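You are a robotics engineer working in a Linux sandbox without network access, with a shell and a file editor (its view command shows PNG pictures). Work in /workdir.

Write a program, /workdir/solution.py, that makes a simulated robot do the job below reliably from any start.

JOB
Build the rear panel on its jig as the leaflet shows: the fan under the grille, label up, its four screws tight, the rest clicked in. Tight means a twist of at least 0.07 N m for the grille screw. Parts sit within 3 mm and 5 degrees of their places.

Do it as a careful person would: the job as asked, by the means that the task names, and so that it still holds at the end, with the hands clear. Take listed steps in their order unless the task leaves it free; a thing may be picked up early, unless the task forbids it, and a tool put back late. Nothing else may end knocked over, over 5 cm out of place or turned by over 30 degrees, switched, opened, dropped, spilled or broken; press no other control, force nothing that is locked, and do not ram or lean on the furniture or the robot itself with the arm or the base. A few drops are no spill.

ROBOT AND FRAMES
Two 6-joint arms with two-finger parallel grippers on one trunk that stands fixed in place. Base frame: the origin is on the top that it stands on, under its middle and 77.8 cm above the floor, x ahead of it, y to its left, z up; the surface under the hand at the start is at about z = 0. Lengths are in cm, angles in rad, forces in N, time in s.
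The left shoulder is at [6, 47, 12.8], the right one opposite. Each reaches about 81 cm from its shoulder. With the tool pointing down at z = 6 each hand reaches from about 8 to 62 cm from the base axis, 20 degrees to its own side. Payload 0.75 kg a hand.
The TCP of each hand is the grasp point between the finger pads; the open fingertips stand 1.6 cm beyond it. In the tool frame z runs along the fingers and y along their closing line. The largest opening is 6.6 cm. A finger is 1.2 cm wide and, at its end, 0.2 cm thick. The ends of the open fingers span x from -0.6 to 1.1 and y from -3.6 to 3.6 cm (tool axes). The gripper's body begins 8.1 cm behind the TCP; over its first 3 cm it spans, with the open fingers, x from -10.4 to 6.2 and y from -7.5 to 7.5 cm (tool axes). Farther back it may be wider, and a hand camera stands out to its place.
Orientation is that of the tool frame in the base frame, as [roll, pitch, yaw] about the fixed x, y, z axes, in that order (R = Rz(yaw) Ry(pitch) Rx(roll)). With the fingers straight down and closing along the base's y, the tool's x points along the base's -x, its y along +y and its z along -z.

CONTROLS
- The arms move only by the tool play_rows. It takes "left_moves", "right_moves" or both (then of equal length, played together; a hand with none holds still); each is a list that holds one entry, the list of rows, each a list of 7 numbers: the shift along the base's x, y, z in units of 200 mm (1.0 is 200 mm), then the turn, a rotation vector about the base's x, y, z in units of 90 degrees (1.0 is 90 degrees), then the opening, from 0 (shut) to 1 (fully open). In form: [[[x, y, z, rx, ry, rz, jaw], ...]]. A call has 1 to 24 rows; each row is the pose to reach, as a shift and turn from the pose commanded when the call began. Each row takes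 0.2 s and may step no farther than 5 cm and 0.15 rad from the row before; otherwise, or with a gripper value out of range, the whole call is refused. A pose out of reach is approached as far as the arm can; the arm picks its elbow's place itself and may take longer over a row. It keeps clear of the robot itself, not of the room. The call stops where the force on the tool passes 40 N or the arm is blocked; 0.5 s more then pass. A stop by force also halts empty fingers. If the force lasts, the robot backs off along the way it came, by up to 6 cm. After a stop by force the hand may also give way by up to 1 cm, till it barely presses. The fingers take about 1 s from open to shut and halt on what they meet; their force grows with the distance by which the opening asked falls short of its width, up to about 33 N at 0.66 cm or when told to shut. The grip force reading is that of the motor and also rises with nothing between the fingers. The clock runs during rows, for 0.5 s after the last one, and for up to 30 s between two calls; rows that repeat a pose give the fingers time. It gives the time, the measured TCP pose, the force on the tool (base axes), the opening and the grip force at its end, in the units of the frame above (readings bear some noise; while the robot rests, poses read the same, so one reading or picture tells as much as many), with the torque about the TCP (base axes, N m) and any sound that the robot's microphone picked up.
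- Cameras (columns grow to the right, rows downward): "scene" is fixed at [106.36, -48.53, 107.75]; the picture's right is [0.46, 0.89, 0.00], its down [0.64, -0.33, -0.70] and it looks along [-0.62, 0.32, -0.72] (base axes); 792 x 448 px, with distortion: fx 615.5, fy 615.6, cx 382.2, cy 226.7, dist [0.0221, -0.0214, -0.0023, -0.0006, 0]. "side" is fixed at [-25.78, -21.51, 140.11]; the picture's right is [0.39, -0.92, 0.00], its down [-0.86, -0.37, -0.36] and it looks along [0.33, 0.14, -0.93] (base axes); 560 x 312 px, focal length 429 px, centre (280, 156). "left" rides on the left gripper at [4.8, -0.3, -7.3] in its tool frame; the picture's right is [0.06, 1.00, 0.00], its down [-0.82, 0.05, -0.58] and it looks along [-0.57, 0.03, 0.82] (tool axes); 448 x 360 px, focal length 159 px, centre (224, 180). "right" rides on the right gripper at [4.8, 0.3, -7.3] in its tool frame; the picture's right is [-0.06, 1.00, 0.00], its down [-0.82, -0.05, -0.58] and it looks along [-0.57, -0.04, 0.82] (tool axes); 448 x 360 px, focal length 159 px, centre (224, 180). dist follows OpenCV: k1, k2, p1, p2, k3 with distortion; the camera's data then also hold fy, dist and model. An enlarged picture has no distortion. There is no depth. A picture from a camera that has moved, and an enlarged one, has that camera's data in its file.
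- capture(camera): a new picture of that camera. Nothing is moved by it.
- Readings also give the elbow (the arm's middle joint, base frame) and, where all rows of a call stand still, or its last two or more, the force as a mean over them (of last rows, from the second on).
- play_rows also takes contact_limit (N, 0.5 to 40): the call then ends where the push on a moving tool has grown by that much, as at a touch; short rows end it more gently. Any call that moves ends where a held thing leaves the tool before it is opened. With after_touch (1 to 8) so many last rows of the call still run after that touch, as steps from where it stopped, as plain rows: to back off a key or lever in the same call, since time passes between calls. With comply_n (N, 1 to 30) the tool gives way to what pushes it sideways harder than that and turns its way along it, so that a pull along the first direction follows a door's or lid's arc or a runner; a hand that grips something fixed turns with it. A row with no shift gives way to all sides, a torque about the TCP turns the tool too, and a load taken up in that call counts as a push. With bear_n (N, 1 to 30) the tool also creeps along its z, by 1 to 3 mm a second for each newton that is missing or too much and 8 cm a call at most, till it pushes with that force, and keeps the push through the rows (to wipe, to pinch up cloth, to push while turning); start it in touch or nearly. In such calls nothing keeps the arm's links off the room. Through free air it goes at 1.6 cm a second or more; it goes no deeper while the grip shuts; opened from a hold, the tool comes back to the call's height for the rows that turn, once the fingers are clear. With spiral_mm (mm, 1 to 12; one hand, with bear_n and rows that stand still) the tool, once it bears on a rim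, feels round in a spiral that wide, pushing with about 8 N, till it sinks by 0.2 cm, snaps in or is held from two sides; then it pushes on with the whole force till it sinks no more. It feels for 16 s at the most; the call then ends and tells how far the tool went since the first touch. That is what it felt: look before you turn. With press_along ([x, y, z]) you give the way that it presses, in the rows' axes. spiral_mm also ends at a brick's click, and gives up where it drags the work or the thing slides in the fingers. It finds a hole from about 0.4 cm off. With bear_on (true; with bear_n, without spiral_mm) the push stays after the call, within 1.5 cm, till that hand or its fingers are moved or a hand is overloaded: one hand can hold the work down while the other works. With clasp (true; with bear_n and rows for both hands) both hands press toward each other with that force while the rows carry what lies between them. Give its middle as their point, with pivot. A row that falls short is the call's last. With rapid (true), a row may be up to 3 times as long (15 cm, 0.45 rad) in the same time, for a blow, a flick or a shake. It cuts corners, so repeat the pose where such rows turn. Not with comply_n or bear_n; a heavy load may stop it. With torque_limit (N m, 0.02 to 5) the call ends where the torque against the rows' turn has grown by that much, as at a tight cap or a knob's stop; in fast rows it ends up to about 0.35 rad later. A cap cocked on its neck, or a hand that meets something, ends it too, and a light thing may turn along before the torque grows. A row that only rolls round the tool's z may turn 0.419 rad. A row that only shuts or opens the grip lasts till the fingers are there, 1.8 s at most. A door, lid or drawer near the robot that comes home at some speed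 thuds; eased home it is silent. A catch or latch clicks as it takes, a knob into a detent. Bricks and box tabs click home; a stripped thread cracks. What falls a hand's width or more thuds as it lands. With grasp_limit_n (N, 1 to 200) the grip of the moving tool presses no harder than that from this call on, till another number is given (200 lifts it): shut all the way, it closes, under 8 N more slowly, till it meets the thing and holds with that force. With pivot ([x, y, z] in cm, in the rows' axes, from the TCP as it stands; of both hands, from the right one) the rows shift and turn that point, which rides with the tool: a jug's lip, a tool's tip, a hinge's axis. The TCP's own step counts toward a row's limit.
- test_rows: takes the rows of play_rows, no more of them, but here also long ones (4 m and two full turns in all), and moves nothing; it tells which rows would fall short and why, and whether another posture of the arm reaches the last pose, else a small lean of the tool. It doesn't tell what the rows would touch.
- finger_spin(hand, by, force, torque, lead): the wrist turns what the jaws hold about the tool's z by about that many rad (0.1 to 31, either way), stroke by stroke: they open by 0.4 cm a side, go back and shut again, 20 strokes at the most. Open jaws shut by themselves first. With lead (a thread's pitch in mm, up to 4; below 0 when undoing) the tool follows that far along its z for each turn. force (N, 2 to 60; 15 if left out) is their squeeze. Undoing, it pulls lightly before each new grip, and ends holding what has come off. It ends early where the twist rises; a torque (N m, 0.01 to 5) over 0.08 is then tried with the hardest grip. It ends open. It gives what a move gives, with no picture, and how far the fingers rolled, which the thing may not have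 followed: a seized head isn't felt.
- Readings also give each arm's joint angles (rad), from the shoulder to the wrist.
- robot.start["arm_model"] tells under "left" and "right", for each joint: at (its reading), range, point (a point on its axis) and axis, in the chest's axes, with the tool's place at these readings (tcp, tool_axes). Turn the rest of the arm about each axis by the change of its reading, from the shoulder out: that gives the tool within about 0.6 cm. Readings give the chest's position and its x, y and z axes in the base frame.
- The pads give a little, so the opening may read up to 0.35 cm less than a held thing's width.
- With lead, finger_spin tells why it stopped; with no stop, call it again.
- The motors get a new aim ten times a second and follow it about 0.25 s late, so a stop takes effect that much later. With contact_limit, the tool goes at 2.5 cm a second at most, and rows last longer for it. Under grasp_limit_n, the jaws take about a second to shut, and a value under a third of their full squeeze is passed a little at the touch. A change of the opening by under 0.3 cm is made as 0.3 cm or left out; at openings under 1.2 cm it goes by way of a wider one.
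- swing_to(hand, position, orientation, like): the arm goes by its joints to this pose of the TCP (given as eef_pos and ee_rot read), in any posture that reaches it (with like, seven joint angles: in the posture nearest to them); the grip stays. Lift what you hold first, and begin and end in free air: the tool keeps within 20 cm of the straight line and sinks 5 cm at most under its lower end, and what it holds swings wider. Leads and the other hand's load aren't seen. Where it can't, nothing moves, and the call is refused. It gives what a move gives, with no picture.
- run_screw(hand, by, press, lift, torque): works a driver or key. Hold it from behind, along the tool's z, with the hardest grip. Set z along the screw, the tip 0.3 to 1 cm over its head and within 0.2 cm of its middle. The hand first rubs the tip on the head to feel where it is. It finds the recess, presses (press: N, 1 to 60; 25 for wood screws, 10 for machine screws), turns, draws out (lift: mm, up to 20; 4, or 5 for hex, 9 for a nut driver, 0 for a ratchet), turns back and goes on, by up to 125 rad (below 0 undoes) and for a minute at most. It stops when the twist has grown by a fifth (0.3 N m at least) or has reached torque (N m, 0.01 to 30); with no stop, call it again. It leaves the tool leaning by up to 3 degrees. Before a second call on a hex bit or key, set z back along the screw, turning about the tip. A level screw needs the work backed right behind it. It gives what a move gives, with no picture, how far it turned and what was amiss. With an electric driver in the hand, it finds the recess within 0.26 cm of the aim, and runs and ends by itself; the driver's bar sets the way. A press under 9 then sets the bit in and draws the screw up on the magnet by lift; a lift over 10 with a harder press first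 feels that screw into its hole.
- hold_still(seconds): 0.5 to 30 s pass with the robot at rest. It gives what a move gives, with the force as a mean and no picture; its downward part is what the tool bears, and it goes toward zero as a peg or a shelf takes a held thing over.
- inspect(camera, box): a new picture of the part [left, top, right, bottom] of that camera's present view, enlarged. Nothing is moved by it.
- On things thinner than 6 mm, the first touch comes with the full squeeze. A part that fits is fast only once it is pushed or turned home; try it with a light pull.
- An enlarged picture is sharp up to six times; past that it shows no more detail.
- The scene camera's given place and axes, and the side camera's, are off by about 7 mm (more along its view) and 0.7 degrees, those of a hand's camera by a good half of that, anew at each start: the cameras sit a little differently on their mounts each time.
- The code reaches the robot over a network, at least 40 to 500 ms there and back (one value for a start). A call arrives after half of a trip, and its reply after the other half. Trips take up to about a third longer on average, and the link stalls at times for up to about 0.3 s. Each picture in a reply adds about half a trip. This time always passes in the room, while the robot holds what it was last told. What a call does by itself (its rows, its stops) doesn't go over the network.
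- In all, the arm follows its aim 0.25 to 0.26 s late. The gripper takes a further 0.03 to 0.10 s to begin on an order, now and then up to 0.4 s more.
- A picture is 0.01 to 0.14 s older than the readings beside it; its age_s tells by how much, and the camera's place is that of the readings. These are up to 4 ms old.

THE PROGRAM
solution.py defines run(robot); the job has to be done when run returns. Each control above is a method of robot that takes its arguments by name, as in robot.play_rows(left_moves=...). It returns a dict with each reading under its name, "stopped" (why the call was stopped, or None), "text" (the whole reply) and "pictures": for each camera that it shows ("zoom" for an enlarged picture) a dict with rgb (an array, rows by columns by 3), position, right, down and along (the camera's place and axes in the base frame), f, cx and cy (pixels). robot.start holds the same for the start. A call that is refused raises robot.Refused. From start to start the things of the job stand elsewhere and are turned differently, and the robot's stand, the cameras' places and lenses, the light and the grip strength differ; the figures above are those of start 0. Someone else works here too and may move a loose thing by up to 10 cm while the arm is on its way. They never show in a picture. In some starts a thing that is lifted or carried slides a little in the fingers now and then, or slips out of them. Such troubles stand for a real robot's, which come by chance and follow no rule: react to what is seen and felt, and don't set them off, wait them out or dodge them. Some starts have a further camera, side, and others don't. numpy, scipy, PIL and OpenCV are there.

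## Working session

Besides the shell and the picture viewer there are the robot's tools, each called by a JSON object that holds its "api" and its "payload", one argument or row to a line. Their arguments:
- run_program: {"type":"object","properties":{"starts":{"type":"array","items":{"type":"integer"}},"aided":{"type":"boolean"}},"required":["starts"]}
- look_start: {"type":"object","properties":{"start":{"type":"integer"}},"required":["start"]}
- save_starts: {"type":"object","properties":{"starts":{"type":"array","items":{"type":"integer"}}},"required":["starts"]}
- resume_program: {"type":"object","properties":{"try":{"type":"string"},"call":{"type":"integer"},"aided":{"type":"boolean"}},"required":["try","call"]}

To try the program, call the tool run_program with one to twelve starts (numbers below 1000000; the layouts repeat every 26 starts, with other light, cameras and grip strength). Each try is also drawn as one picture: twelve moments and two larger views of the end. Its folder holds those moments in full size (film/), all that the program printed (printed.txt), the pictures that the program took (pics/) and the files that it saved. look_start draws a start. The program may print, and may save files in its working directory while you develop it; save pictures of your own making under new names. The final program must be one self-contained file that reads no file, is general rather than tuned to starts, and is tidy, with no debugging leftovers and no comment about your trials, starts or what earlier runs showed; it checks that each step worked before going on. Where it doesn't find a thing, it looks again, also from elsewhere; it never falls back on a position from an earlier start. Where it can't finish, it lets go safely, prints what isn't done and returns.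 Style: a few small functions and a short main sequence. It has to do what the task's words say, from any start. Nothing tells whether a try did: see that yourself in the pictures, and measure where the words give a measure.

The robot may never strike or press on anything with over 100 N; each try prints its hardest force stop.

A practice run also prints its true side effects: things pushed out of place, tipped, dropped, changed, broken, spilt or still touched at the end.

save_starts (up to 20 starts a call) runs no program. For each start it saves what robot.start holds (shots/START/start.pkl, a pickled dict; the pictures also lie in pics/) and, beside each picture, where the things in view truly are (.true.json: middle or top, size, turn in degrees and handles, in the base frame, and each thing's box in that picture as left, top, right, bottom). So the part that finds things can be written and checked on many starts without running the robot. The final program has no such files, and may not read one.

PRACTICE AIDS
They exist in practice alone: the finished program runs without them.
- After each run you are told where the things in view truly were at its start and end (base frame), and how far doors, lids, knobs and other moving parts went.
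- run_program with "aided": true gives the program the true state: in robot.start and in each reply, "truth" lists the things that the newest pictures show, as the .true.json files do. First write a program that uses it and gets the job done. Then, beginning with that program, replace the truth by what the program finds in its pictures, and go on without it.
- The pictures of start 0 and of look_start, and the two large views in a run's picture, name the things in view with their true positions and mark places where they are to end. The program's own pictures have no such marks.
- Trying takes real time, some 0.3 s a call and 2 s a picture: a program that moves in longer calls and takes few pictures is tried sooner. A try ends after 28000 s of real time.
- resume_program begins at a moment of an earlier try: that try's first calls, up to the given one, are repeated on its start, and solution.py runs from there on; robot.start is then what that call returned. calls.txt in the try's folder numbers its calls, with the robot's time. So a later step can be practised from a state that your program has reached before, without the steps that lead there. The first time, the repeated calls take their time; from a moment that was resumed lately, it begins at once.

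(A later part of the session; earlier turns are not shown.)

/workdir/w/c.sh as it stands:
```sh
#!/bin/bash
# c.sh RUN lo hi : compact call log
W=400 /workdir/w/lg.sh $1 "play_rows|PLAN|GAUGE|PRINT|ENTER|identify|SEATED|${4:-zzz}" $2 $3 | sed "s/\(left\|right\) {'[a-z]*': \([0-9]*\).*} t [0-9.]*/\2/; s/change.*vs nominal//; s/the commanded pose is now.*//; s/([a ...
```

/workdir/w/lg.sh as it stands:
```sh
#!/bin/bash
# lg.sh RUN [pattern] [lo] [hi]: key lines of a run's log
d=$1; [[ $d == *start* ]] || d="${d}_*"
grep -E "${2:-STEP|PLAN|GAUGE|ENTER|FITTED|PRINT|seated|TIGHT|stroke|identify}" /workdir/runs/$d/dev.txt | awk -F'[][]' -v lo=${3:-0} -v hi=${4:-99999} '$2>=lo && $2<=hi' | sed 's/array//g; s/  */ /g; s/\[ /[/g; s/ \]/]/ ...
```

```bash
cd /workdir
cp -r src src_068; W=170 w/lg.sh 068_start19 "STEP|PLAN|GAUGE|ENTER|FITTED|SEATED|PRINT|fit (panel|jig)" 150 460
```

```text
[159] STEP clear the jig
[159] PLAN screw left from [28.8 0.9 1.4] to [35.7 27.4 0.2] z 0.26 final False lean 0 0 w 1.4 2.5 s
[171] GAUGE screw change [0.07 0.02 0.01 -1.63 0.82 -0.08] vs nominal [0.03 -0.01 -0.2 1.83 -0.19 0.11] w 1.33 depth 9.62
[178] PLAN screw right from [23.7 -3.4 1.4] to [10.7 -20. 0.2] z 0.26 final False lean 11 11 w 1.4 9.5 s
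[195] GAUGE screw change [0.07 0.03 0.02 1.22 -0.89 1.55] vs nominal [-0.13 0. -0.08 -0.36 -1.88 -1.53] w 1.33 depth 10.33
[201] STEP fit fan 1
[201] PLAN fan left from [56.6 26.2 1.1] to [26.1 10.9 1.] z 1.00 final True lean 0 0 w 6 0.1 s
[215] GAUGE fan change [0.02 0.02 -0.01 0.07 0.09 -0.1] vs nominal [-0.05 -0. 0.07 0.15 -0.03 0.07] w 5.89 depth 10.15
[218] GAUGE fan change [-0. -0.01 0. -0.07 -0.04 -0.] vs nominal [-0.04 -0. 0.06 0.19 0.03 0.07] w 5.89 depth 10.14
[220] GAUGE fan change [0. -0. 0. -0. -0. 0.] vs nominal [-0.04 -0. 0.06 0.19 0.04 0.07] w 5.89 depth 10.14
[221] fit jig share 0.83 moved [-0.01 -0.01 0. -0.02 0.22 0.02] at [26.09 2.92 0.]
[221] fit jig share 0.96 moved [-0. 0. -0. 0. 0. 0.01] at [26.09 2.92 0.]
[223] ENTER lay_in True [0.04 -0.02 0.01 0.14 0.12 -0.06] [-1.4, -0.2, 11.5] False
[226] SEATED fan [0.03 -0.02 -0. -0.09 0.13 0.04] ([25.8, 11.0, 2.3], -90.0, 0)
[226] FITTED fan [26.14 10.93 2.25] ([25.8, 11.0, 2.3], -90.0, 0)
[226] STEP fit panel 1
[226] PLAN panel left from [40.6 4.9 0.8] to [26.1 2.9 3.5] z 1.00 final True lean 0 0 w 0.15 0.1 s
[229] fit panel share 0.74 moved [0.58 -0.09 -0.1 -0.25 0.18 -0.] at [41.16 4.76 -0.08]
[238] fit panel share 0.79 moved [-0.04 -0.05 -0.12 -0.05 0.01 -0.14] at [40.93 4.96 1.32]
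[238] GAUGE panel change [-0.04 -0.05 -0.11 -0.01 0.19 -0.07] vs nominal [-0.07 -0.01 0.12 0.27 -0.42 0.06] w 0.12 depth 9.97
[240] fit panel share 0.74 moved [-0.01 0.13 0.03 5.38 -0.61 1.71] at [26.16 3.59 6.33]
[240] GAUGE panel change [-0.14 0.2 0.13 5.46 -0.91 1.94] vs nominal [0.14 -0.14 -0.01 -0.72 5.02 -1.9] w 0.13 depth 9.79
[251] fit panel share 0.71 moved [0.07 0.24 -0.12 0.73 1.45 3.31] at [26.13 3.27 5.01]
[251] GAUGE panel change [-0.03 0.3 -0.04 1.07 1.18 3.97] vs nominal [0.43 -0.19 0. 0.3 6.05 -5.92] w 0.23 depth 9.64
[252] fit jig share 0.43 moved [-0. -0.08 -0.01 -0.02 0.01 -0.08] at [26.09 2.85 -0.01]
[252] fit jig share 0.39 moved [-0. -0.02 -0. 0. 0. -0.05] at [26.09 2.82 -0.01]
[261] ENTER lay_in True [0.09 -0.18 0.32 -0.75 -0.22 0.6] [-3.6, 10.9, 8.2] False
[264] fit panel share 0.43 moved [-0.02 -0.01 0.08 0.38 0.48 -0.03] at [26.07 2.84 3.57]
[264] SEATED panel False ([26.6, -2.4, 4.8], -84.0, 2)
[266] fit panel share 0.39 moved [-0.03 -0.02 0.41 -2.26 -0.15 2.44] at [26.06 2.83 3.91]
[266] SEATED panel False ([26.6, -2.4, 4.8], -84.0, 2)
[268] fit panel share 0.68 moved [0.22 0.02 0.47 -2.41 -1.2 5.71] at [26.31 2.87 3.97]
[268] SEATED panel [0.22 0.02 0.47 -2.41 -1.2 5.71] ([26.6, -2.4, 4.8], -84.0, 2)
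[268] PRINT fit panel 1: the panel does not sit right
[268] PLAN panel right from [26.3 2.9 4.8] to [26.1 2.9 3.5] z 1.00 final True lean 3 0 w 0.15 0.1 s
[273] fit panel share 0.57 moved [0.04 -0.11 -0.14 0.45 0.42 0.55] at [26.35 2.76 3.82]
[282] fit panel share 0.60 moved [-0.02 -0.04 -0.11 -0.23 0.74 0.13] at [26.26 2.72 6.2]
[282] GAUGE panel change [-0.03 -0.02 -0.14 -0.06 0.98 0.1] vs nominal [0.07 0.02 0.14 -0.98 0.18 0.] w 0.12 depth 10.46
[284] fit panel share 0.59 moved [-0. -0.03 -0.03 -0.26 -0.09 -0.03] at [25.92 2.98 6.04]
[284] GAUGE panel change [0. -0.05 -0.01 -0.02 -0.23 -0.03] vs nominal [0.12 0.02 0.15 -0.76 0.19 0.04] w 0.12 depth 10.44
[288] fit panel share 0.60 moved [-0. -0.06 -0.04 -0.55 0.01 -0.07] at [26.06 2.89 5.07]
[288] GAUGE panel change [-0. -0.04 -0.02 -0.02 -0.06 -0.1] vs nominal [0.16 0.02 0.17 -0.69 0.22 0.14] w 0.12 depth 10.43
[289] fit jig share 0.45 moved [-0.01 -0. 0. -0.03 -0.02 0.05] at [26.09 2.93 0.]
[289] fit jig share 0.42 moved [-0.01 0.05 0. -0. -0. 0.06] at [26.08 2.98 0.]
[291] ENTER lay_in True [0.03 0.05 0.24 0.22 -0.01 0.14] [1.0, 4.6, 10.7] False
[294] fit panel share 0.72 moved [0.01 -0.01 0.14 -1.48 -1.16 0.45] at [26.09 2.98 3.64]
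[294] SEATED panel [0.01 -0.01 0.14 -1.48 -1.16 0.45] ([25.8, -2.1, 4.8], -90.0, 2)
[296] fit panel share 0.62 moved [0.02 -0.01 0.21 -2.08 -0.56 -0.15] at [26.11 2.98 3.71]
[296] SEATED panel [0.02 -0.01 0.21 -2.08 -0.56 -0.15] ([25.8, -2.1, 4.8], -90.0, 2)
[298] fit panel share 0.67 moved [-0.01 -0. 0.16 -1.86 -0.78 0.06] at [26.08 2.98 3.67]
[298] SEATED panel [-0.01 -0. 0.16 -1.86 -0.78 0.06] ([25.8, -2.1, 4.8], -90.0, 2)
[298] PRINT fit panel 1: the panel does not sit right
[298] PLAN panel right from [26.1 3. 4.5] to [26.1 2.9 3.5] z 1.00 final True lean 2 0 w 0.15 0.1 s
[301] fit panel share 0.78 moved [-0.08 -0.09 0.17 -0.42 -0.3 0.1] at [25.99 2.89 3.84]
[309] fit panel share 0.72 moved [0.01 -0.06 0.02 0.54 0.05 -0.36] at [26.04 2.87 6.67]
[309] GAUGE panel change [-0.12 -0.03 0.11 0.38 -0.43 -0.21] vs nominal [-0.02 -0.14 -0.01 -0.09 0.51 0.12] w 0.12 depth 10.04
[311] fit panel share 0.73 moved [-0.01 0.01 0.01 0.44 0.25 0.02] at [26.04 2.96 6.29]
[311] GAUGE panel change [-0.01 -0. 0.03 0.11 0.26 0.01] vs nominal [-0.02 -0.15 -0.04 0.17 0.61 0.11] w 0.12 depth 10.02
[314] fit panel share 0.73 moved [-0.01 -0.02 0.01 0.28 0.28 0.06] at [26.02 2.9 5.09]
[314] GAUGE panel change [-0. -0.01 0.02 0.03 0.23 0.03] vs nominal [-0.03 -0.15 -0.06 0.4 0.65 0.08] w 0.12 depth 10.00
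[315] fit jig share 0.33 moved [0.01 -0.04 -0. -0.07 0.04 0.01] at [26.11 2.89 -0.]
[315] fit jig share 0.30 moved [0.01 -0.04 -0. -0. 0. -0.01] at [26.11 2.89 -0.]
[321] ENTER lay_in True [-0.05 0.12 0.35 0.26 0.09 -0.18] [-0.6, 2.3, 11.5] False
[324] fit panel share 0.78 moved [-0.03 0.04 0.42 -1.49 -0.04 -0.15] at [26.07 2.97 3.92]
[324] SEATED panel [-0.03 0.04 0.42 -1.49 -0.04 -0.15] ([25.9, -1.9, 4.8], -90.0, 2)
[328] fit panel share 0.64 moved [-0.02 -0.03 0.44 -0.61 5.01 1.07] at [26.07 2.9 3.94]
[328] SEATED panel [-0.02 -0.03 0.44 -0.61 5.01 1.07] ([25.9, -1.9, 4.8], -90.0, 2)
[332] fit panel share 0.77 moved [0.11 0.03 0.24 -1.86 -0.86 -0.21] at [26.2 2.96 3.74]
[332] SEATED panel [0.11 0.03 0.24 -1.86 -0.86 -0.21] ([25.9, -1.9, 4.8], -90.0, 2)
[332] PRINT fit panel 1: the panel does not sit right
[332] PLAN panel right from [26.2 3. 4.5] to [26.1 2.9 3.5] z 1.00 final True lean 2 0 w 0.15 0.1 s
[335] fit panel share 0.80 moved [0.04 -0.1 0.14 0.28 0.58 -0.65] at [26.24 2.86 3.88]
[342] fit panel share 0.74 moved [-0. -0. -0.1 0.01 -0.44 -0.28] at [26.18 2.68 5.97]
[342] GAUGE panel change [-0.02 -0.07 -0.11 -0.23 -0.59 -0.02] vs nominal [0.08 -0.01 0.12 0.75 0.27 0.19] w 0.12 depth 10.08
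[344] fit panel share 0.71 moved [-0. -0.32 -0.02 -0.09 0.05 0.02] at [26.1 2.56 5.92]
[344] GAUGE panel change [-0.01 -0.29 -0.02 -0.07 0.03 0.03] vs nominal [0.37 -0. 0.13 0.72 0.34 0.16] w 0.12 depth 9.92
[351] fit panel share 0.74 moved [0.01 -0.03 -0.01 0.2 0.13 -0.16] at [26.14 2.94 5.22]
[351] GAUGE panel change [-0. -0.06 -0.01 0.03 0.06 -0.] vs nominal [0.43 -0. 0.14 0.66 0.3 0.16] w 0.12 depth 9.89
[352] fit jig share 0.54 moved [-0. -0.01 -0.01 0.09 -0.05 -0.03] at [26.09 2.92 -0.01]
[352] fit jig share 0.52 moved [-0. -0. -0. 0. -0. 0.02] at [26.09 2.92 -0.01]
[360] ENTER lay_in True [-0.03 0.07 0.26 0.28 0.05 -0.16] [2.7, 5.3, 9.9] False
[363] fit panel share 0.81 moved [-0.02 0.02 0.32 -1.61 0.39 -0.75] at [26.06 2.94 3.81]
[363] SEATED panel [-0.02 0.02 0.32 -1.61 0.39 -0.75] ([25.7, -1.4, 4.8], -90.0, 2)
[365] fit panel share 0.68 moved [-0.04 0.03 0.36 -1.84 -0.59 -0.25] at [26.05 2.94 3.85]
[365] SEATED panel [-0.04 0.03 0.36 -1.84 -0.59 -0.25] ([25.7, -1.4, 4.8], -90.0, 2)
[367] fit panel share 0.63 moved [-0.03 -0.03 0.33 -3.32 0.29 0.13] at [26.05 2.88 3.83]
[367] SEATED panel [-0.03 -0.03 0.33 -3.32 0.29 0.13] ([25.7, -1.4, 4.8], -90.0, 2)
[367] PRINT fit panel 1: the panel does not sit right
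[367] PLAN panel right from [26.1 2.9 4.6] to [26.1 2.9 3.5] z 1.00 final True lean 3 0 w 0.15 0.1 s
[370] fit panel share 0.74 moved [0.01 0.07 0.01 0.28 0.22 -0.23] at [26.06 2.95 3.84]
[382] fit panel share 0.76 moved [-0. 0.04 -0.05 1.02 -0.17 0.21] at [26.04 2.94 6.51]
[382] GAUGE panel change [-0.01 0.04 -0.05 1.06 -0.27 0.12] vs nominal [0.08 0.02 0.06 -0.34 0.93 0.11] w 0.12 depth 10.40
[384] fit panel share 0.73 moved [-0.01 -0. -0.03 -0.06 0.21 0.06] at [26.18 2.92 6.07]
[384] GAUGE panel change [-0. 0.02 -0.02 -0.02 0.13 0.04] vs nominal [0.09 0.02 0.08 -0.21 0.9 0.07] w 0.12 depth 10.41
[386] fit panel share 0.79 moved [-0. -0.03 -0.02 -0.01 0.24 0.02] at [26.16 2.89 5.13]
[386] GAUGE panel change [-0. -0.03 -0.01 0. 0.14 -0.01] vs nominal [0.06 0.02 0.1 -0.07 0.9 0.09] w 0.12 depth 10.44
[387] fit jig share 0.40 moved [-0. 0.03 -0. -0.02 0. 0.11] at [26.09 2.96 -0.]
[387] fit jig share 0.38 moved [-0.01 0.04 0. 0. 0. 0.1] at [26.09 2.96 0.]
[391] ENTER lay_in True [0.03 -0. 0.18 0.08 -0.01 -0.15] [0.7, 1.2, 6.9] False
[394] fit panel share 0.77 moved [0.1 -0.01 0.31 -0.78 0.28 0.02] at [26.2 2.92 3.81]
[394] SEATED panel [0.1 -0.01 0.31 -0.78 0.28 0.02] ([25.8, -1.5, 4.8], -90.0, 2)
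[398] fit panel share 0.71 moved [-0.04 -0.01 0.15 -1.27 0.89 -0.62] at [26.06 2.92 3.65]
[398] SEATED panel [-0.04 -0.01 0.15 -1.27 0.89 -0.62] ([25.8, -1.5, 4.8], -90.0, 2)
[402] fit panel share 0.67 moved [-0.02 -0.02 0.21 -0.78 0.32 -0.42] at [26.08 2.91 3.71]
[402] SEATED panel [-0.02 -0.02 0.21 -0.78 0.32 -0.42] ([25.8, -1.5, 4.8], -90.0, 2)
[402] PRINT fit panel 1: the panel does not sit right
[402] PLAN panel right from [26.1 2.9 4.5] to [26.1 2.9 3.5] z 1.00 final True lean 1 0 w 0.15 0.1 s
[404] fit panel share 0.70 moved [0.05 -0.03 0.04 -0.31 0.13 0.62] at [26.13 2.87 3.75]
[411] fit panel share 0.76 moved [-0.01 0. 0.02 -0.56 0.19 -0.26] at [26.13 2.77 6.23]
[411] GAUGE panel change [-0.06 -0.01 -0.01 -0.75 0.06 -0.] vs nominal [0.05 0.02 0.03 -0.07 -0.86 0.09] w 0.12 depth 10.37
[413] fit panel share 0.73 moved [-0. -0.01 -0.02 -0.04 0.15 0.03] at [26.06 2.83 6.14]
[413] GAUGE panel change [-0. 0.02 -0.02 -0.02 0.06 -0.] vs nominal [0.07 0.01 0.05 -0.02 -0.88 0.09] w 0.12 depth 10.38
[416] fit panel share 0.75 moved [0. 0. -0.02 -0.05 0.28 0.11] at [26.12 2.93 5.06]
[416] GAUGE panel change [-0. -0.01 -0.01 -0.04 0.12 0.] vs nominal [0.06 0.01 0.06 0.11 -0.92 0.09] w 0.12 depth 10.39
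[417] fit jig share 0.38 moved [0.03 -0.06 -0. -0.02 -0.01 0.19] at [26.12 2.87 -0.]
[417] fit jig share 0.37 moved [0.02 0. -0. -0. -0. 0.14] at [26.12 2.93 -0.]
[422] ENTER lay_in True [0.04 -0. 0.16 0.31 -0.06 -0.23] [-0.6, -2.5, 7.1] False
[425] fit panel share 0.71 moved [0.05 -0.01 0.06 -0.08 1.58 0.07] at [26.15 2.92 3.56]
[425] SEATED panel [0.05 -0.01 0.06 -0.08 1.58 0.07] ([25.8, -1.5, 4.8], -90.0, 2)
[425] FITTED panel [26.1 2.93 4.3] ([25.8, -1.5, 4.8], -90.0, 2)
[425] STEP fit screw 1
[425] PLAN screw left from [18.6 11.1 0.4] to [14. 16.7 0.2] z 0.26 final False lean 9 9 w 0.85 2.1 s
[438] GAUGE screw change [0.01 -0.02 -0.02 -0.29 0.39 -0.55] vs nominal [-0.07 -0.01 -0.07 -0.26 -0.56 0.09] w 0.78 depth 9.61
[446] PLAN screw left from [13.8 15.9 0.4] to [23.7 13.4 3.2] z 1.00 final True lean 45 30 w 0.85 1.8 s
[456] GAUGE screw change [0.06 0.02 0.05 1.34 -0.35 -0.65] vs nominal [0.03 0.01 0.1 -0.75 1.48 0.02] w 0.78 depth 9.98
[459] GAUGE screw change [-0. 0. -0. 0.06 -0.3 0.04] vs nominal [0.03 0.02 0.1 -0.86 1.19 0.04] w 0.78 depth 9.97
```

```bash
cd /workdir && cat src/b_vision.py src/c_models.py
```

```text
# ---------------------------------------------------------------- shapes and pictures

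NEAREST = 2.0                                        # nothing nearer to a camera is drawn


def rect(length, width, z, x=0, y=0):
    return np.array([[x + a * length / 2, y + b * width / 2, z] for a, b in ((-1, -1), (1, -1), (1, 1), (-1, 1))])


def ring(diameter, z, x=0, y=0, corners=20):
    a = np.arange(corners) * 2 * np.pi / corners + 0.01
    return np.c_[x + diameter / 2 * np.cos(a), y + diameter / 2 * np.sin(a), np.full(corners, z)]


def box(length, width, low, high, x=0, y=0):
    return np.vstack([rect(length, width, low, x, y), rect(length, width, high, x, y)])


def rounded(length, width, radius, low, high):
    return np.vstack([box(length - 2 * radius * (1 - np.cos(a)), width - 2 * radius * (1 - np.sin(a)), low, high)
                      for a in np.radians([0, 30, 60, 90])])


def plug(length, width, low, high, chamfer):
    return np.vstack([rect(length - 2 * chamfer, width - 2 * chamfer, low), box(length, width, low + chamfer, high)])


def lathe(*rings):
    return np.vstack([ring(diameter, z) for diameter, z in rings])


class Shape:
    """Convex solids, marks (anticlockwise outlines on upward faces), and sheets with holes.

    A sheet is a box with the outlines of the holes through it; it hides nothing.
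    """

    def __init__(self, solids, marks=(), sheet=None, holes=()):
        self.solids = list(solids) + ([] if sheet is None else [sheet])
        self.points, self.opaque = np.vstack(self.solids), len(solids)
        self.faces, edges = [], []
        for solid in self.solids:
            hull = ConvexHull(solid)
            self.faces.append(np.unique(hull.equations.round(5), axis=0))
            for (i, corner), j in np.ndenumerate(hull.neighbors):
                a, b = hull.equations[[i, j], :3]
                if j > i and a @ b < 0.9999:
                    edges.append((*solid[np.delete(hull.simplices[i], corner)], a, b, a @ b < 0.8))
        rims = [(mark, Z, True) for mark in marks] + [(hole, Z, False) for hole in holes]
        rims += [(hole * (1, 1, 0), -Z, False) for hole in holes]
        for rim, face, sharp in rims:
            for a, b in zip(rim, np.roll(rim, -1, 0)):
                edges.append((a, b, face, np.cross(Z, b - a), sharp))
        self.starts, self.ends, *self.sides, self.sharp = map(np.array, zip(*edges))
        self.middle = (self.points.min(0) + self.points.max(0)) / 2
        self.radius = norm(self.points - self.middle, axis=1).max()

    def distance(self, points):
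        return np.min([(points @ faces[:, :3].T + faces[:, 3]).max(-1) for faces in self.faces], 0)

    def hides(self, eye, points, margin=-0.01):
        hidden = np.zeros(len(points), bool)
        for faces in self.faces[:self.opaque]:
            a, b = points @ faces[:, :3].T + faces[:, 3] - margin, faces[:, :3] @ eye + faces[:, 3] - margin
            cut = a / (a - b + 1e-12)
            enter, leave = np.where((a > 0) & (b <= 0), cut, 0), np.where((a <= 0) & (b > 0), cut, 1)
            hidden |= (enter.max(1) < leave.min(1)) & ~((a > 0) & (b > 0)).any(1)
        return hidden

    def visible_edges(self, view, T, spacing=4):
        """Points every few pixels along the outlines and creases in view, and their directions."""
        eye = apply(inv(T), view.T[:3, 3])
        start, run = self.starts, self.ends - self.starts
        sight = eye - start - run / 2
        facing = ((np.array(self.sides) * sight).sum(-1) > 0).sum(0)
        count = norm(np.cross(run, sight), axis=1) / (sight ** 2).sum(1) * view.f / spacing
        count = np.minimum(count, 600) * ((facing == 1) | (facing == 2) & self.sharp)
        ends = np.r_[0, np.cumsum(count)]
        marks = np.arange(0.5, ends[-1])
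        edge = np.searchsorted(ends, marks) - 1
        points = start[edge] + run[edge] * ((marks - ends[edge]) / count[edge])[:, None]
        keep = np.flatnonzero(view.sees(apply(T, points)))
        keep = keep[~self.hides(eye, points[keep])]
        return points[keep], run[edge[keep]]


class View:
    """A picture, its camera's pose, the (shape, pose) pairs that block its sight, and the ball that is heeded in it."""

    def __init__(self, picture, T, blockers=()):
        self.rgb, self.f, self.T, self.blockers = picture['rgb'], picture['f'], T, list(blockers)
        self.centre, self.scope = np.array([picture['cx'], picture['cy']]) - 0.5, (0, np.inf)
        self.smooth, self.edges = cv2.GaussianBlur(self.rgb.astype(np.float32), (0, 0), 0.8), None

    def project(self, points):
        local = apply(inv(self.T), points)
        return local[..., :2] / np.maximum(local[..., 2:], 1e-3) * self.f + self.centre

    def on_level(self, pixels, z):
        rays = np.insert((np.asarray(pixels, float) - self.centre) / self.f, 2, 1, -1) @ self.T[:3, :3].T
        return self.T[:3, 3] + rays * (z - self.T[2, 3]) / np.minimum(rays[..., 2:], -1e-3)

    def sees(self, points):
        pixels = self.project(points)
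        seen = (pixels > 3).all(1) & (pixels < np.array(self.rgb.shape[1::-1]) - 4).all(1)
        seen &= norm(points - self.scope[0], axis=1) < self.scope[1]
        for shape, T in self.blockers:
            seen[seen] = ~shape.hides(apply(inv(T), self.T[:3, 3]), apply(inv(T), points[seen]), 0.07)
        return seen

    def silhouette(self, solids, T):
        mask = np.zeros(self.rgb.shape[:2], np.uint8)
        for solid in solids:
            corners = apply(inv(self.T) @ T, solid)
            front, back = corners[corners[:, 2] > NEAREST], corners[corners[:, 2] <= NEAREST, None]
            cuts = front + (back - front) * (front[:, 2:] - NEAREST) / (front[:, 2:] - back[..., 2:])
            if len(front):
                pixels = self.project(apply(self.T, np.vstack([front, *cuts])))
                cv2.fillConvexPoly(mask, cv2.convexHull((pixels * 16).astype(np.int32)), 1, shift=4)
        return mask

    def foreign(self):
        """The pixels that show neither the green bench nor the blue plate of the jig."""
        red, green, blue = np.moveaxis(self.smooth, -1, 0)
        tint, light = (green - red) / (green + red + 20), np.maximum(green, blue)
        ground = tint > max(np.percentile(tint, 85), 0.18) - 0.095
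        return ~ground | (light < 0.35 * np.median(np.r_[light[ground], 0]))

    def colours(self, pixels):
        u, v = np.moveaxis(pixels.astype(np.float32), -1, 0)
        return cv2.remap(self.smooth, u, v, cv2.INTER_CUBIC, borderMode=cv2.BORDER_REPLICATE)

    def edginess(self, pixels, along):
        """How clearly an edge runs near each pixel in the direction given for it, from 0 to 1."""
        if self.edges is None:
            down, right = np.gradient(self.smooth, axis=(0, 1))
            slopes = [norm(down * np.cos(a) - right * np.sin(a), axis=2) for a in np.arange(8) * np.pi / 8]
            clear = np.clip((2 * np.array(slopes) - np.roll(slopes, 4, 0) - 3) / 10, 0, 1)
            self.edges = np.array([cv2.GaussianBlur(cv2.dilate(e, np.ones((3, 3))), (0, 0), 2) for e in clear])
        u, v = np.moveaxis(np.clip(pixels, 0, np.array(self.rgb.shape[1::-1]) - 1).round().astype(int), -1, 0)
        return self.edges[(np.arctan2(along[:, 1], along[:, 0]) * 8 / np.pi).round().astype(int) % 8, v, u]

    def find_edges(self, points, directions, reach):
        """Looks across each model edge for the picture's edge: its pixel, normal and weight."""
        pixels = self.project(points)
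        along = self.project(points + 1e-3 * directions) - pixels
        along /= norm(along, axis=1)[:, None] + 1e-12
        across = along[:, ::-1] * (1, -1)
        steps = np.arange(-reach - 1.5, reach + 1.6, 0.5)
        lines = pixels[:, None] + steps[:, None] * across[:, None]
        profile = sum(self.colours(lines + side * along[:, None]) for side in (-1.3, 0, 1.3)) / 3
        slope = norm(profile[:, 2:] - profile[:, :-2], axis=2)
        left, mid, right, steps = slope[:, :-2], slope[:, 1:-1], slope[:, 2:], steps[2:-2]
        merit = ((mid > left) & (mid >= right)) * np.sqrt(mid) * np.exp(-0.7 * (steps / reach) ** 2)
        best = np.arange(len(points)), merit.argmax(1)
        weight = np.clip((mid[best] - 3) / 10, 0, 1) * (merit[best] > 0)
        peak = 0.25 * (left - right)[best] / np.minimum((left - 2 * mid + right)[best], -1e-6)
        return pixels + (steps[best[1]] + np.clip(peak, -0.5, 0.5))[:, None] * across, across, weight

    def slopes(self, points, across, origin):
        """How far the points move across their edges, in pixels, for a nudge about origin."""
        local = apply(inv(self.T), points)
        pull = np.c_[across, -(across * local[:, :2]).sum(1) / local[:, 2]] * self.f / local[:, 2:]
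        pull = pull @ self.T[:3, :3].T
        return np.c_[pull, np.cross(points - origin, pull)]


class Fit:
    """The pose of a shape, refined till its edges lie on those in the view.

    spread is how far the guess may be off, as a nudge of the frame axes. share is the part of the shape's
    edges that was found, snug the part that fits closely, and weight what the view tells of the pose.
    strain counts against a pose that is far from the guess.
    """

    def __init__(self, view, shape, guess, spread, reaches, axes=None, start=None):
        prior = inv(nudges(guess, spread, axes))
        prior, self.share, self.snug, self.weight = prior.T @ prior, 0.0, 0.0, np.zeros((6, 6))
        self.T = guess if start is None else start
        for reach in reaches:
            points, directions = shape.visible_edges(view, self.T)
            if not len(points):
                break
            pixels, across, found = view.find_edges(apply(self.T, points), directions @ self.T[:3, :3].T, reach)
            for _ in range(3):
                miss = ((pixels - view.project(apply(self.T, points))) * across).sum(1)
                slopes = view.slopes(apply(self.T, points), across, self.T[:3, 3])
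                weighted = slopes.T * found / (1 + (3 * miss / reach) ** 2) / 4
                self.weight, self.share = weighted @ slopes, np.mean(found * (abs(miss) < 1.5))
                self.snug = np.mean(found / (1 + (miss / 0.6) ** 2))
                pull = weighted @ miss - prior @ between(guess, self.T)
                self.T = nudge(self.T, np.linalg.solve(self.weight + prior, pull))
        self.strain = 0.006 * between(guess, self.T) @ prior @ between(guess, self.T)


def nudges(T, spread, axes):
    """As columns, the nudges of T that come of nudging the frame axes by each part of the spread."""
    axes = pose(T[:3, 3]) if axes is None else axes
    R = axes[:3, :3]
    return np.block([[R, np.cross(R.T, T[:3, 3] - axes[:3, 3]).T], [0 * R, R]]) * spread


def seek(view, shape, guess, spread, axes=None):
    """The best fit from the likeliest of many poses scattered round the guess."""
    points, directions = shape.visible_edges(view, guess, 7)
    steps = np.random.default_rng(0).normal(size=(1500, 6)) @ nudges(guess, spread, axes).T
    if len(points):
        points, directions = apply(guess, points), directions @ guess[:3, :3].T
        moved = points + steps[:, None, :3] + np.cross(steps[:, None, 3:], points - guess[:3, 3])
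        along = view.project(points + 1e-3 * directions) - view.project(points)
        steps = steps[np.argsort(-view.edginess(view.project(moved), along).mean(1))]
    starts = [guess] + [nudge(guess, step) for step in steps[:4]]
    fits = [Fit(view, shape, guess, spread, (7, 5, 3, 3), axes, start) for start in starts]
    return max(fits + [Fit(view, shape, guess, spread, (3, 3), axes)], key=lambda fit: fit.share - fit.strain)


# ---------------------------------------------------------------- the things of the job

TIP = np.array([0.35, 0, 1.64])                      # middle of the fingertips' end, in the tool frame
OPEN, SHUT = 6.6, 0.06
FAN_X, PANEL_LEVEL, SHEET = -8, 3.5, 0.2
SCREW_HOLES = [(FAN_X + a, b) for a, b in ((-2.5, -2.5), (2.5, 2.5), (-2.5, 2.5), (2.5, -2.5))]
SLOT_XS = 8.9 + 2.032 * np.arange(4)


def corner_guides(x, half_x, half_y, leg_x, leg_y, straight, top, chamfer):
    profile = (0, 1), (0.5, 1), (0, straight), (chamfer, top), (0.5, top)
    for a, b in product((-1, 1), repeat=2):
        yield np.array([(x + a * (half_x + t), b * (half_y + s), z) for t, z in profile for s in (-leg_y, 0.5)])
        yield np.array([(x + a * (half_x + s), b * (half_y + t), z) for t, z in profile for s in (-leg_x, 0)])


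def finger_section(opening, back):
    """The corners of one finger, so far behind its end."""
    return np.array([(x, opening / 2 + y, TIP[2] - back) for x in (-0.14 - 0.363 * back, 0.85 + 0.197 * back)
                     for y in (0.1 * back, min(0.155 + 0.465 * back, 2.9))])


def fingers(opening, *backs):
    finger = np.vstack([finger_section(opening, back) for back in backs])
    return Shape([finger, finger * (1, -1, 1)])


def blank(length, width, plug_length, plug_width, rib_length, rib_width):
    return Shape([plug(plug_length, plug_width, 0, 0.58, 0.12), box(length, width, 0.58, 0.69),
                  box(rib_length, rib_width, 0.69, 1.7)])


def paddle(*profile):
    return np.array([(x, y, z) for x, top in profile for y in (-0.55, 0.55) for z in (1.6, top)])


JIG = Shape([box(36.4, 12.8, 0, 1),
             *(box(1.4, 1.2, 1, PANEL_LEVEL, x, y) for x in (-15.8, -3, 7, 15.8) for y in (-4.4, 4.4)),
             *corner_guides(FAN_X, 3.03, 3.03, 1.6, 1.1, 1.8, 2.2, 0.25),
             *corner_guides(0, 16.53, 5.03, 1.8, 1.3, 3.9, 4.4, 0.35)])
FLANGE = np.array([(x, y, z) for x in (-16.5, 16.5) for y, z in ((5, 0), (5, 1.6), (4.85, 1.6), (4.85, SHEET))])
PANEL = Shape([FLANGE, FLANGE * (1, -1, 1)], sheet=box(33, 9.7, 0, SHEET), holes=[
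    rect(1.96, 1.34, SHEET, -14, 2.1), rect(2.75, 2, SHEET, -14, -2), rect(10, 3, SHEET, 2.2, -2.1),
    *(ring(0.59, SHEET, x, y) for x, y in SCREW_HOLES), *(ring(1.62, SHEET, x, 2.4) for x in (0, 4.4)),
    *(rect(1.15, 7.05, SHEET, x) for x in SLOT_XS)])
COVER = Shape([box(33, 9.7, 0, SHEET)])
FAN = Shape([rounded(6, 6, 0.3, 0, 0.35), rounded(6, 6, 0.3, 2.15, 2.5), lathe((5.95, 0.35), (5.95, 2.15)),
             *(lathe((0.8, 0.35), (0.8, 2.15)) + (x - FAN_X, y, 0) for x, y in SCREW_HOLES)],
            [rect(1.82, 1.82, 2.52), ring(5.68, 2.5, corners=32), *(ring(0.41, 2.5, x - FAN_X, y) for x, y in SCREW_HOLES)])
SCREW = Shape([lathe((0.3, 0), (0.493, 0.155), (0.493, 0.975)), lathe((0.85, 0.975), (0.85, 1.3), (0.73, 1.4))],
              [ring(0.73, 1.4), ring(0.557, 1.4)])
ROCKER = Shape([plug(1.9, 1.28, 0, 1.3, 0.15), box(2.19, 1.55, 1.3, 1.6),
                paddle((-0.85, 1.8), (0, 1.89)), paddle((0, 1.89), (0.85, 2.15))])
INLET = Shape([plug(2.7, 1.95, 0, 1.8, 0.18), rounded(3.1, 2.4, 0.2, 1.8, 2.5)],
              [np.c_[[-1.2, 1.2, 1.2, 0.7, -0.7, -1.2], [-0.8, -0.8, 0.3, 0.8, 0.8, 0.3], [2.5] * 6]])
GROMMET = Shape([lathe((1.3, 0), (1.59, 0.19), (1.59, 0.7)), lathe((2.3, 0.7), (2.3, 1.3), (2.02, 1.42))])
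PORT_BLANK = blank(10.6, 3.6, 9.94, 2.93, 4.4, 0.56)
SLOT_BLANK = blank(7.82, 1.71, 6.98, 1.09, 3.6, 0.47)
JIG_FITTINGS = [*JIG.solids[1:], box(8.2, 1, 1, 1.05, 0, -5.7), *(box(1, 1, 1, 1.2, x, y) for x in (-17.4, 17.4) for y in (-5.6, 5.6))]
LEAFLET = Shape([np.vstack([rect(42.5, 19, 0), rect(42.5, 4, 26.5, 0, 7.5)])])
DRIVER_STAND = Shape([box(20, 8, 0, 6), *(lathe((4.6, 6), (4.6, top)) + x * X for x, top in ((-4.35, 19), (4.35, 23.5)))])
SCREW_REST = Shape([box(11, 3, 0, 1.2)])
```

```bash
cd /workdir && cat w/at.py w/pick.py; python w/pick.py 3 1 068_start19:238-268
```

```text
"""at.py COLS SCALE RUN:CALL[,CALL..] ... -> w/m.png : the views taken at (or just before) these calls"""
import sys, pickle, numpy as np, cv2
from PIL import Image
cols, k = int(sys.argv[1]), float(sys.argv[2]); ims = []
for a in sys.argv[3:]:
    run, calls = a.split(':'); V = pickle.load(open('/workdir/runs/%s/views.pkl' % run, 'rb'))
    for c in calls.split(','):
        v = [v for v in V if v['call'] <= int(c)][-1]
        im = cv2.resize((255 * (v['rgb'][::-1, ::-1] / 255.) ** .75).astype(np.uint8), None, fx=k, fy=k, interpolation=cv2.INTER_AREA)
        cv2.putText(im, '%s:%d %s' % (run.split('start')[1], v['call'], v['side'][0]), (2, 12), 0, .45, (255, 255, 0), 1); ims.append(im)
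H = max(i.shape[0] for i in ims); W = max(i.shape[1] for i in ims); o = np.zeros((H * ((len(ims) + cols - 1) // cols), W * cols, 3), np.uint8)
for j, i in enumerate(ims): o[j // cols * H:j // cols * H + i.shape[0], j % cols * W:j % cols * W + i.shape[1]] = i
Image.fromarray(o).save('/workdir/w/m.png')
# pick.py COLS SCALE run:call ... -> montage of dbg pictures at these calls
import sys,glob,cv2,numpy as np
from PIL import Image
cols,k=int(sys.argv[1]),float(sys.argv[2]);F=[]
for a in sys.argv[3:]:
    r,c=a.split(':')
    for cc in c.split(','):
        lo,hi=(cc.split('-')*2)[:2]
        F+=[f for f in sorted(glob.glob(f'/workdir/runs/{r}/dbg/*.jpg')) if int(lo)<=int(f.split('/')[-1][:4])<=int(hi)]
ims=[cv2.resize(np.array(Image.open(f)),None,fx=k,fy=k,interpolation=cv2.INTER_AREA) for f in F[:40]]
H=max(i.shape[0] for i in ims);W=max(i.shape[1] for i in ims);o=np.zeros((H*((len(ims)+cols-1)//cols),W*cols,3),np.uint8)
for j,i in enumerate(ims):o[j//cols*H:j//cols*H+i.shape[0],j%cols*W:j%cols*W+i.shape[1]]=i
Image.fromarray(o).save('/workdir/w/m.png');print(len(F))
8
```

View /workdir/w/m.png

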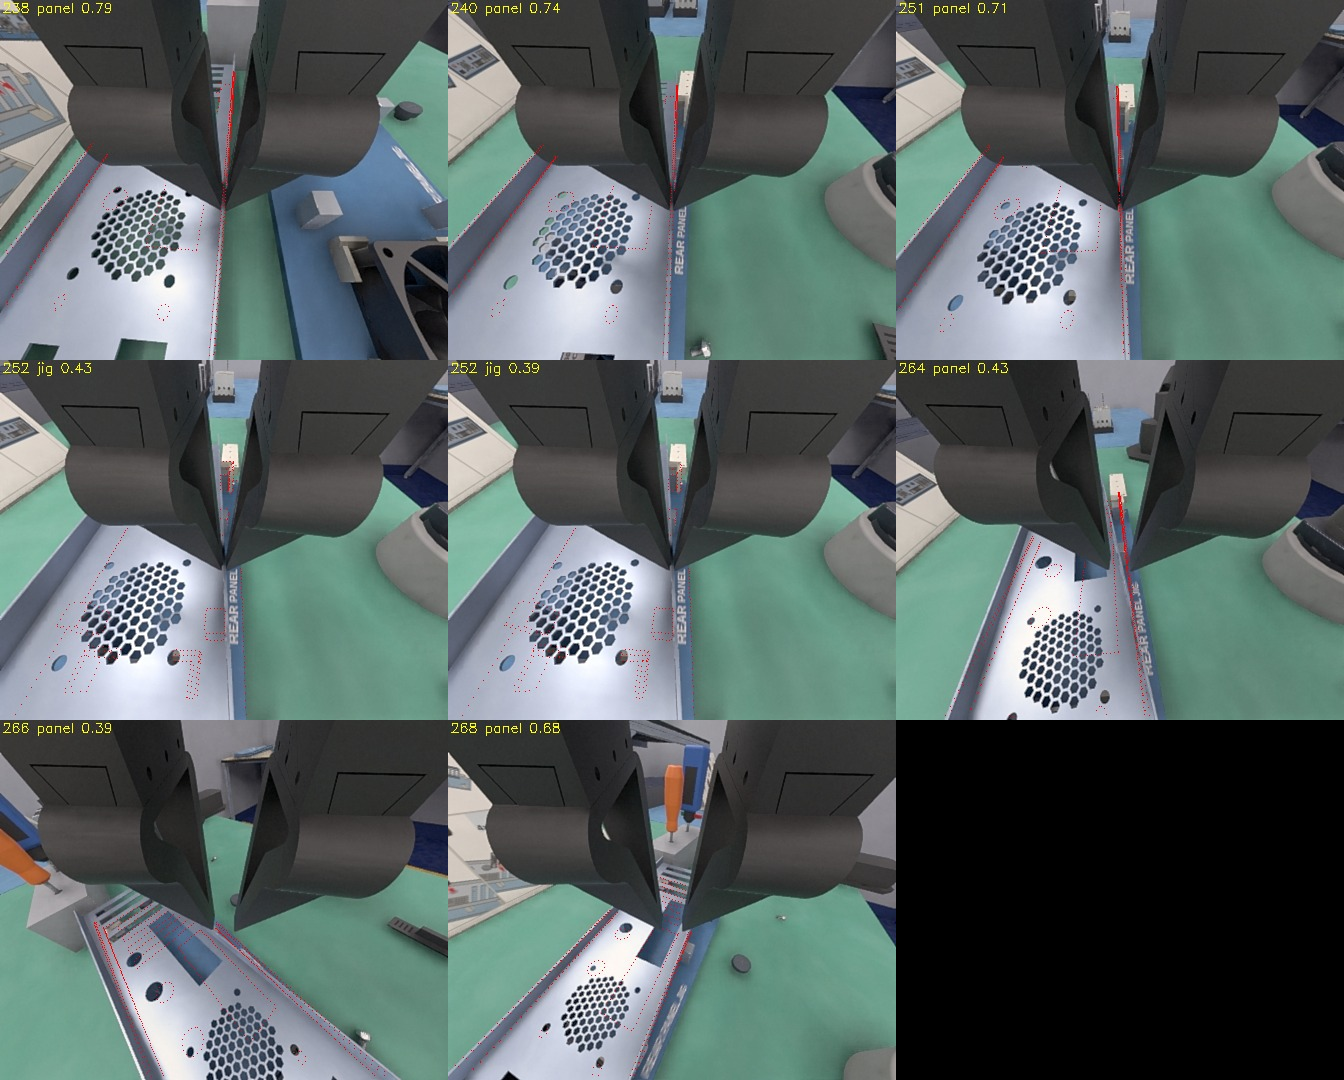

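```bash
cd /workdir && for s in 12 17 21 22; do echo == $s; grep -n -i "force" runs/068_start$s/dev.txt | grep -v "^.*follow" | cut -c1-260 | head -3; done; echo; w/c.sh 068_start12 1062 1080; echo; w/c.sh 068_start23 964 980
```

```text
== 12
2004:[1164] play_rows right {'right_moves': 3} t 2181.2 [28.69, -6.24, 5.27] F [1.0, 2.1, -0.8] w 2.94 0.1 stopped in row 2 (right hand): the force on the tool passed its limit at 40 N (the readings are from after the stop); the commanded pose is now the measu
== 17
1273:[753] play_rows right {'right_moves': 3} t 1441.5 [23.24, 3.18, 5.65] F [-0.1, -0.3, -0.8] w 1.22 0.1 stopped in row 2 (right hand): the force on the tool passed its limit at 40 N (the readings are from after the stop); the commanded pose is now the measu
== 21
2220:[1284] play_rows right {'right_moves': 3} t 2306.7 [28.17, -5.19, 5.49] F [1.3, 3.3, 5.4] w 2.13 33.9 stopped in row 3 (right hand): the force on the tool passed its limit at 40 N (the readings are from after the stop); the commanded pose is now the measu
== 22
2118:[1233] play_rows right {'right_moves': 3} t 2179.5 [28.8, -2.48, 5.05] F [-0.5, 1.1, 0.4] w 3.01 0.2 stopped in row 2 (right hand): the force on the tool passed its limit at 40 N (the readings are from after the stop); the commanded pose is now the measur

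[1062] 3 [28.61,-2.14,5.94] F [4.1,-7.5,1.1] w 2.13 33.1 
[1063] 3 [28.62,-2.16,5.99] F [-1.6,3.1,-3.4] w 2.13 33.3 
[1064] 3 [28.62,-2.22,6.08] F [-1.9,2.2,-2.9] w 2.13 33.1 
[1065] 3 [28.65,-2.07,5.2] F [0.7,-0.1,4.4] w 2.15 32.8 stop 3 : it sank and bears again,or is held from two sides; 
[1067] 6 [28.64,-2.04,5.2] F [4.7,-9.9,12.7] w 2.15 33.1 
[1068] 3 [28.63,-2.03,5.18] F [5.6,-11.7,17.1] w 2.15 33.6 
[1069] 3 [28.63,-2.02,5.17] F [2.5,-6.7,17.0] w 2.15 33.1 
[1070] 3 [28.63,-2.02,5.17] F [2.5,-8.6,22.8] w 2.15 33.5 
[1071] 3 [28.62,-2.0,5.16] F [-1.0,-0.9,24.2] w 2.15 32.5 
[1072] 3 [28.62,-2.0,5.16] F [4.7,-11.7,36.1] w 2.15 33.4 
[1073] PRINT fit grommet 1: row 1 steps farther than a row can; nothing moved
[1074] 4 [28.49,-2.02,8.4] F [-2.0,2.9,-5.2] w 3.44 0.0 
[1074] PLAN grommet left from [28.4 -2. 3.8] to [40. 8. 0.] z 1.00 final False lean 4 0 w 2.3 0.7 s
[1075] 5 [28.56,-1.74,8.44] F [-4.7,12.2,-2.1] w 3.44 0.1 
[1077] 3 [28.61,-2.03,7.0] F [-6.7,13.6,-1.9] w 3.44 0.1 
[1078] 3 [28.62,-2.03,7.0] F [3.4,-4.6,1.2] w 3.44 0.1 
[1079] 3 [28.59,-1.97,6.57] F [4.9,-10.4,1.0] w 3.44 0.0 
[1080] 3 [28.61,-1.99,6.93] F [-2.2,3.6,-2.3] w 3.44 0.0 

[964] 3 [28.58,-1.41,6.42] F [1.9,3.5,1.1] w 2.14 33.2 
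[965] 3 [28.58,-1.42,6.41] F [-0.8,-1.6,-0.8] w 2.14 33.1 
[966] 3 [28.57,-1.43,6.4] F [0.8,1.8,0.1] w 2.14 33.3 
[967] 3 [28.6,-1.54,5.52] F [11.1,31.1,8.4] w 2.14 32.9 the right tool went since the first touch: [-0.05,-0.21,0.03]
[969] 6 [28.6,-1.48,5.5] F [1.5,8.9,12.5] w 2.12 33.1 
[970] 3 [28.58,-1.48,5.48] F [0.5,10.1,17.0] w 2.12 32.9 
[971] 3 [28.57,-1.48,5.47] F [-1.9,7.4,21.2] w 2.12 32.8 
[972] 3 [28.54,-1.46,5.48] F [-1.7,10.6,27.9] w 2.12 32.7 
[973] 3 [28.52,-1.43,5.45] F [-2.9,13.1,30.4] w 2.14 33.0 heard: snap
[973] ENTER click_in True [0.09 0.02 -0.05 2.5 -3.27 2.39] [-2.9,13.1,30.4] True
[974] PRINT fit grommet 1: row 1 steps farther than a row can; nothing moved
[975] 4 [28.57,-1.59,8.48] F [0.6,-1.1,-4.9] w 3.35 0.0 
[975] PLAN grommet right from [27.7 -2.2 3.6] to [40. -8. 0.] z 1.00 final False lean 4 0 w 2.3 0.7 s
[976] 10 [27.74,-1.44,8.88] F [5.4,12.9,-0.2] w 3.35 0.1 
[978] 3 [28.05,-1.32,7.32] F [-5.4,-9.3,-0.1] w 3.35 0.0 
[979] 5 [28.02,-1.26,5.8] F [1.5,1.0,3.8] w 3.35 0.1 
[980] 3 [27.97,-1.27,5.69] F [-0.5,1.1,0.8] w 2.12 33.2 
```

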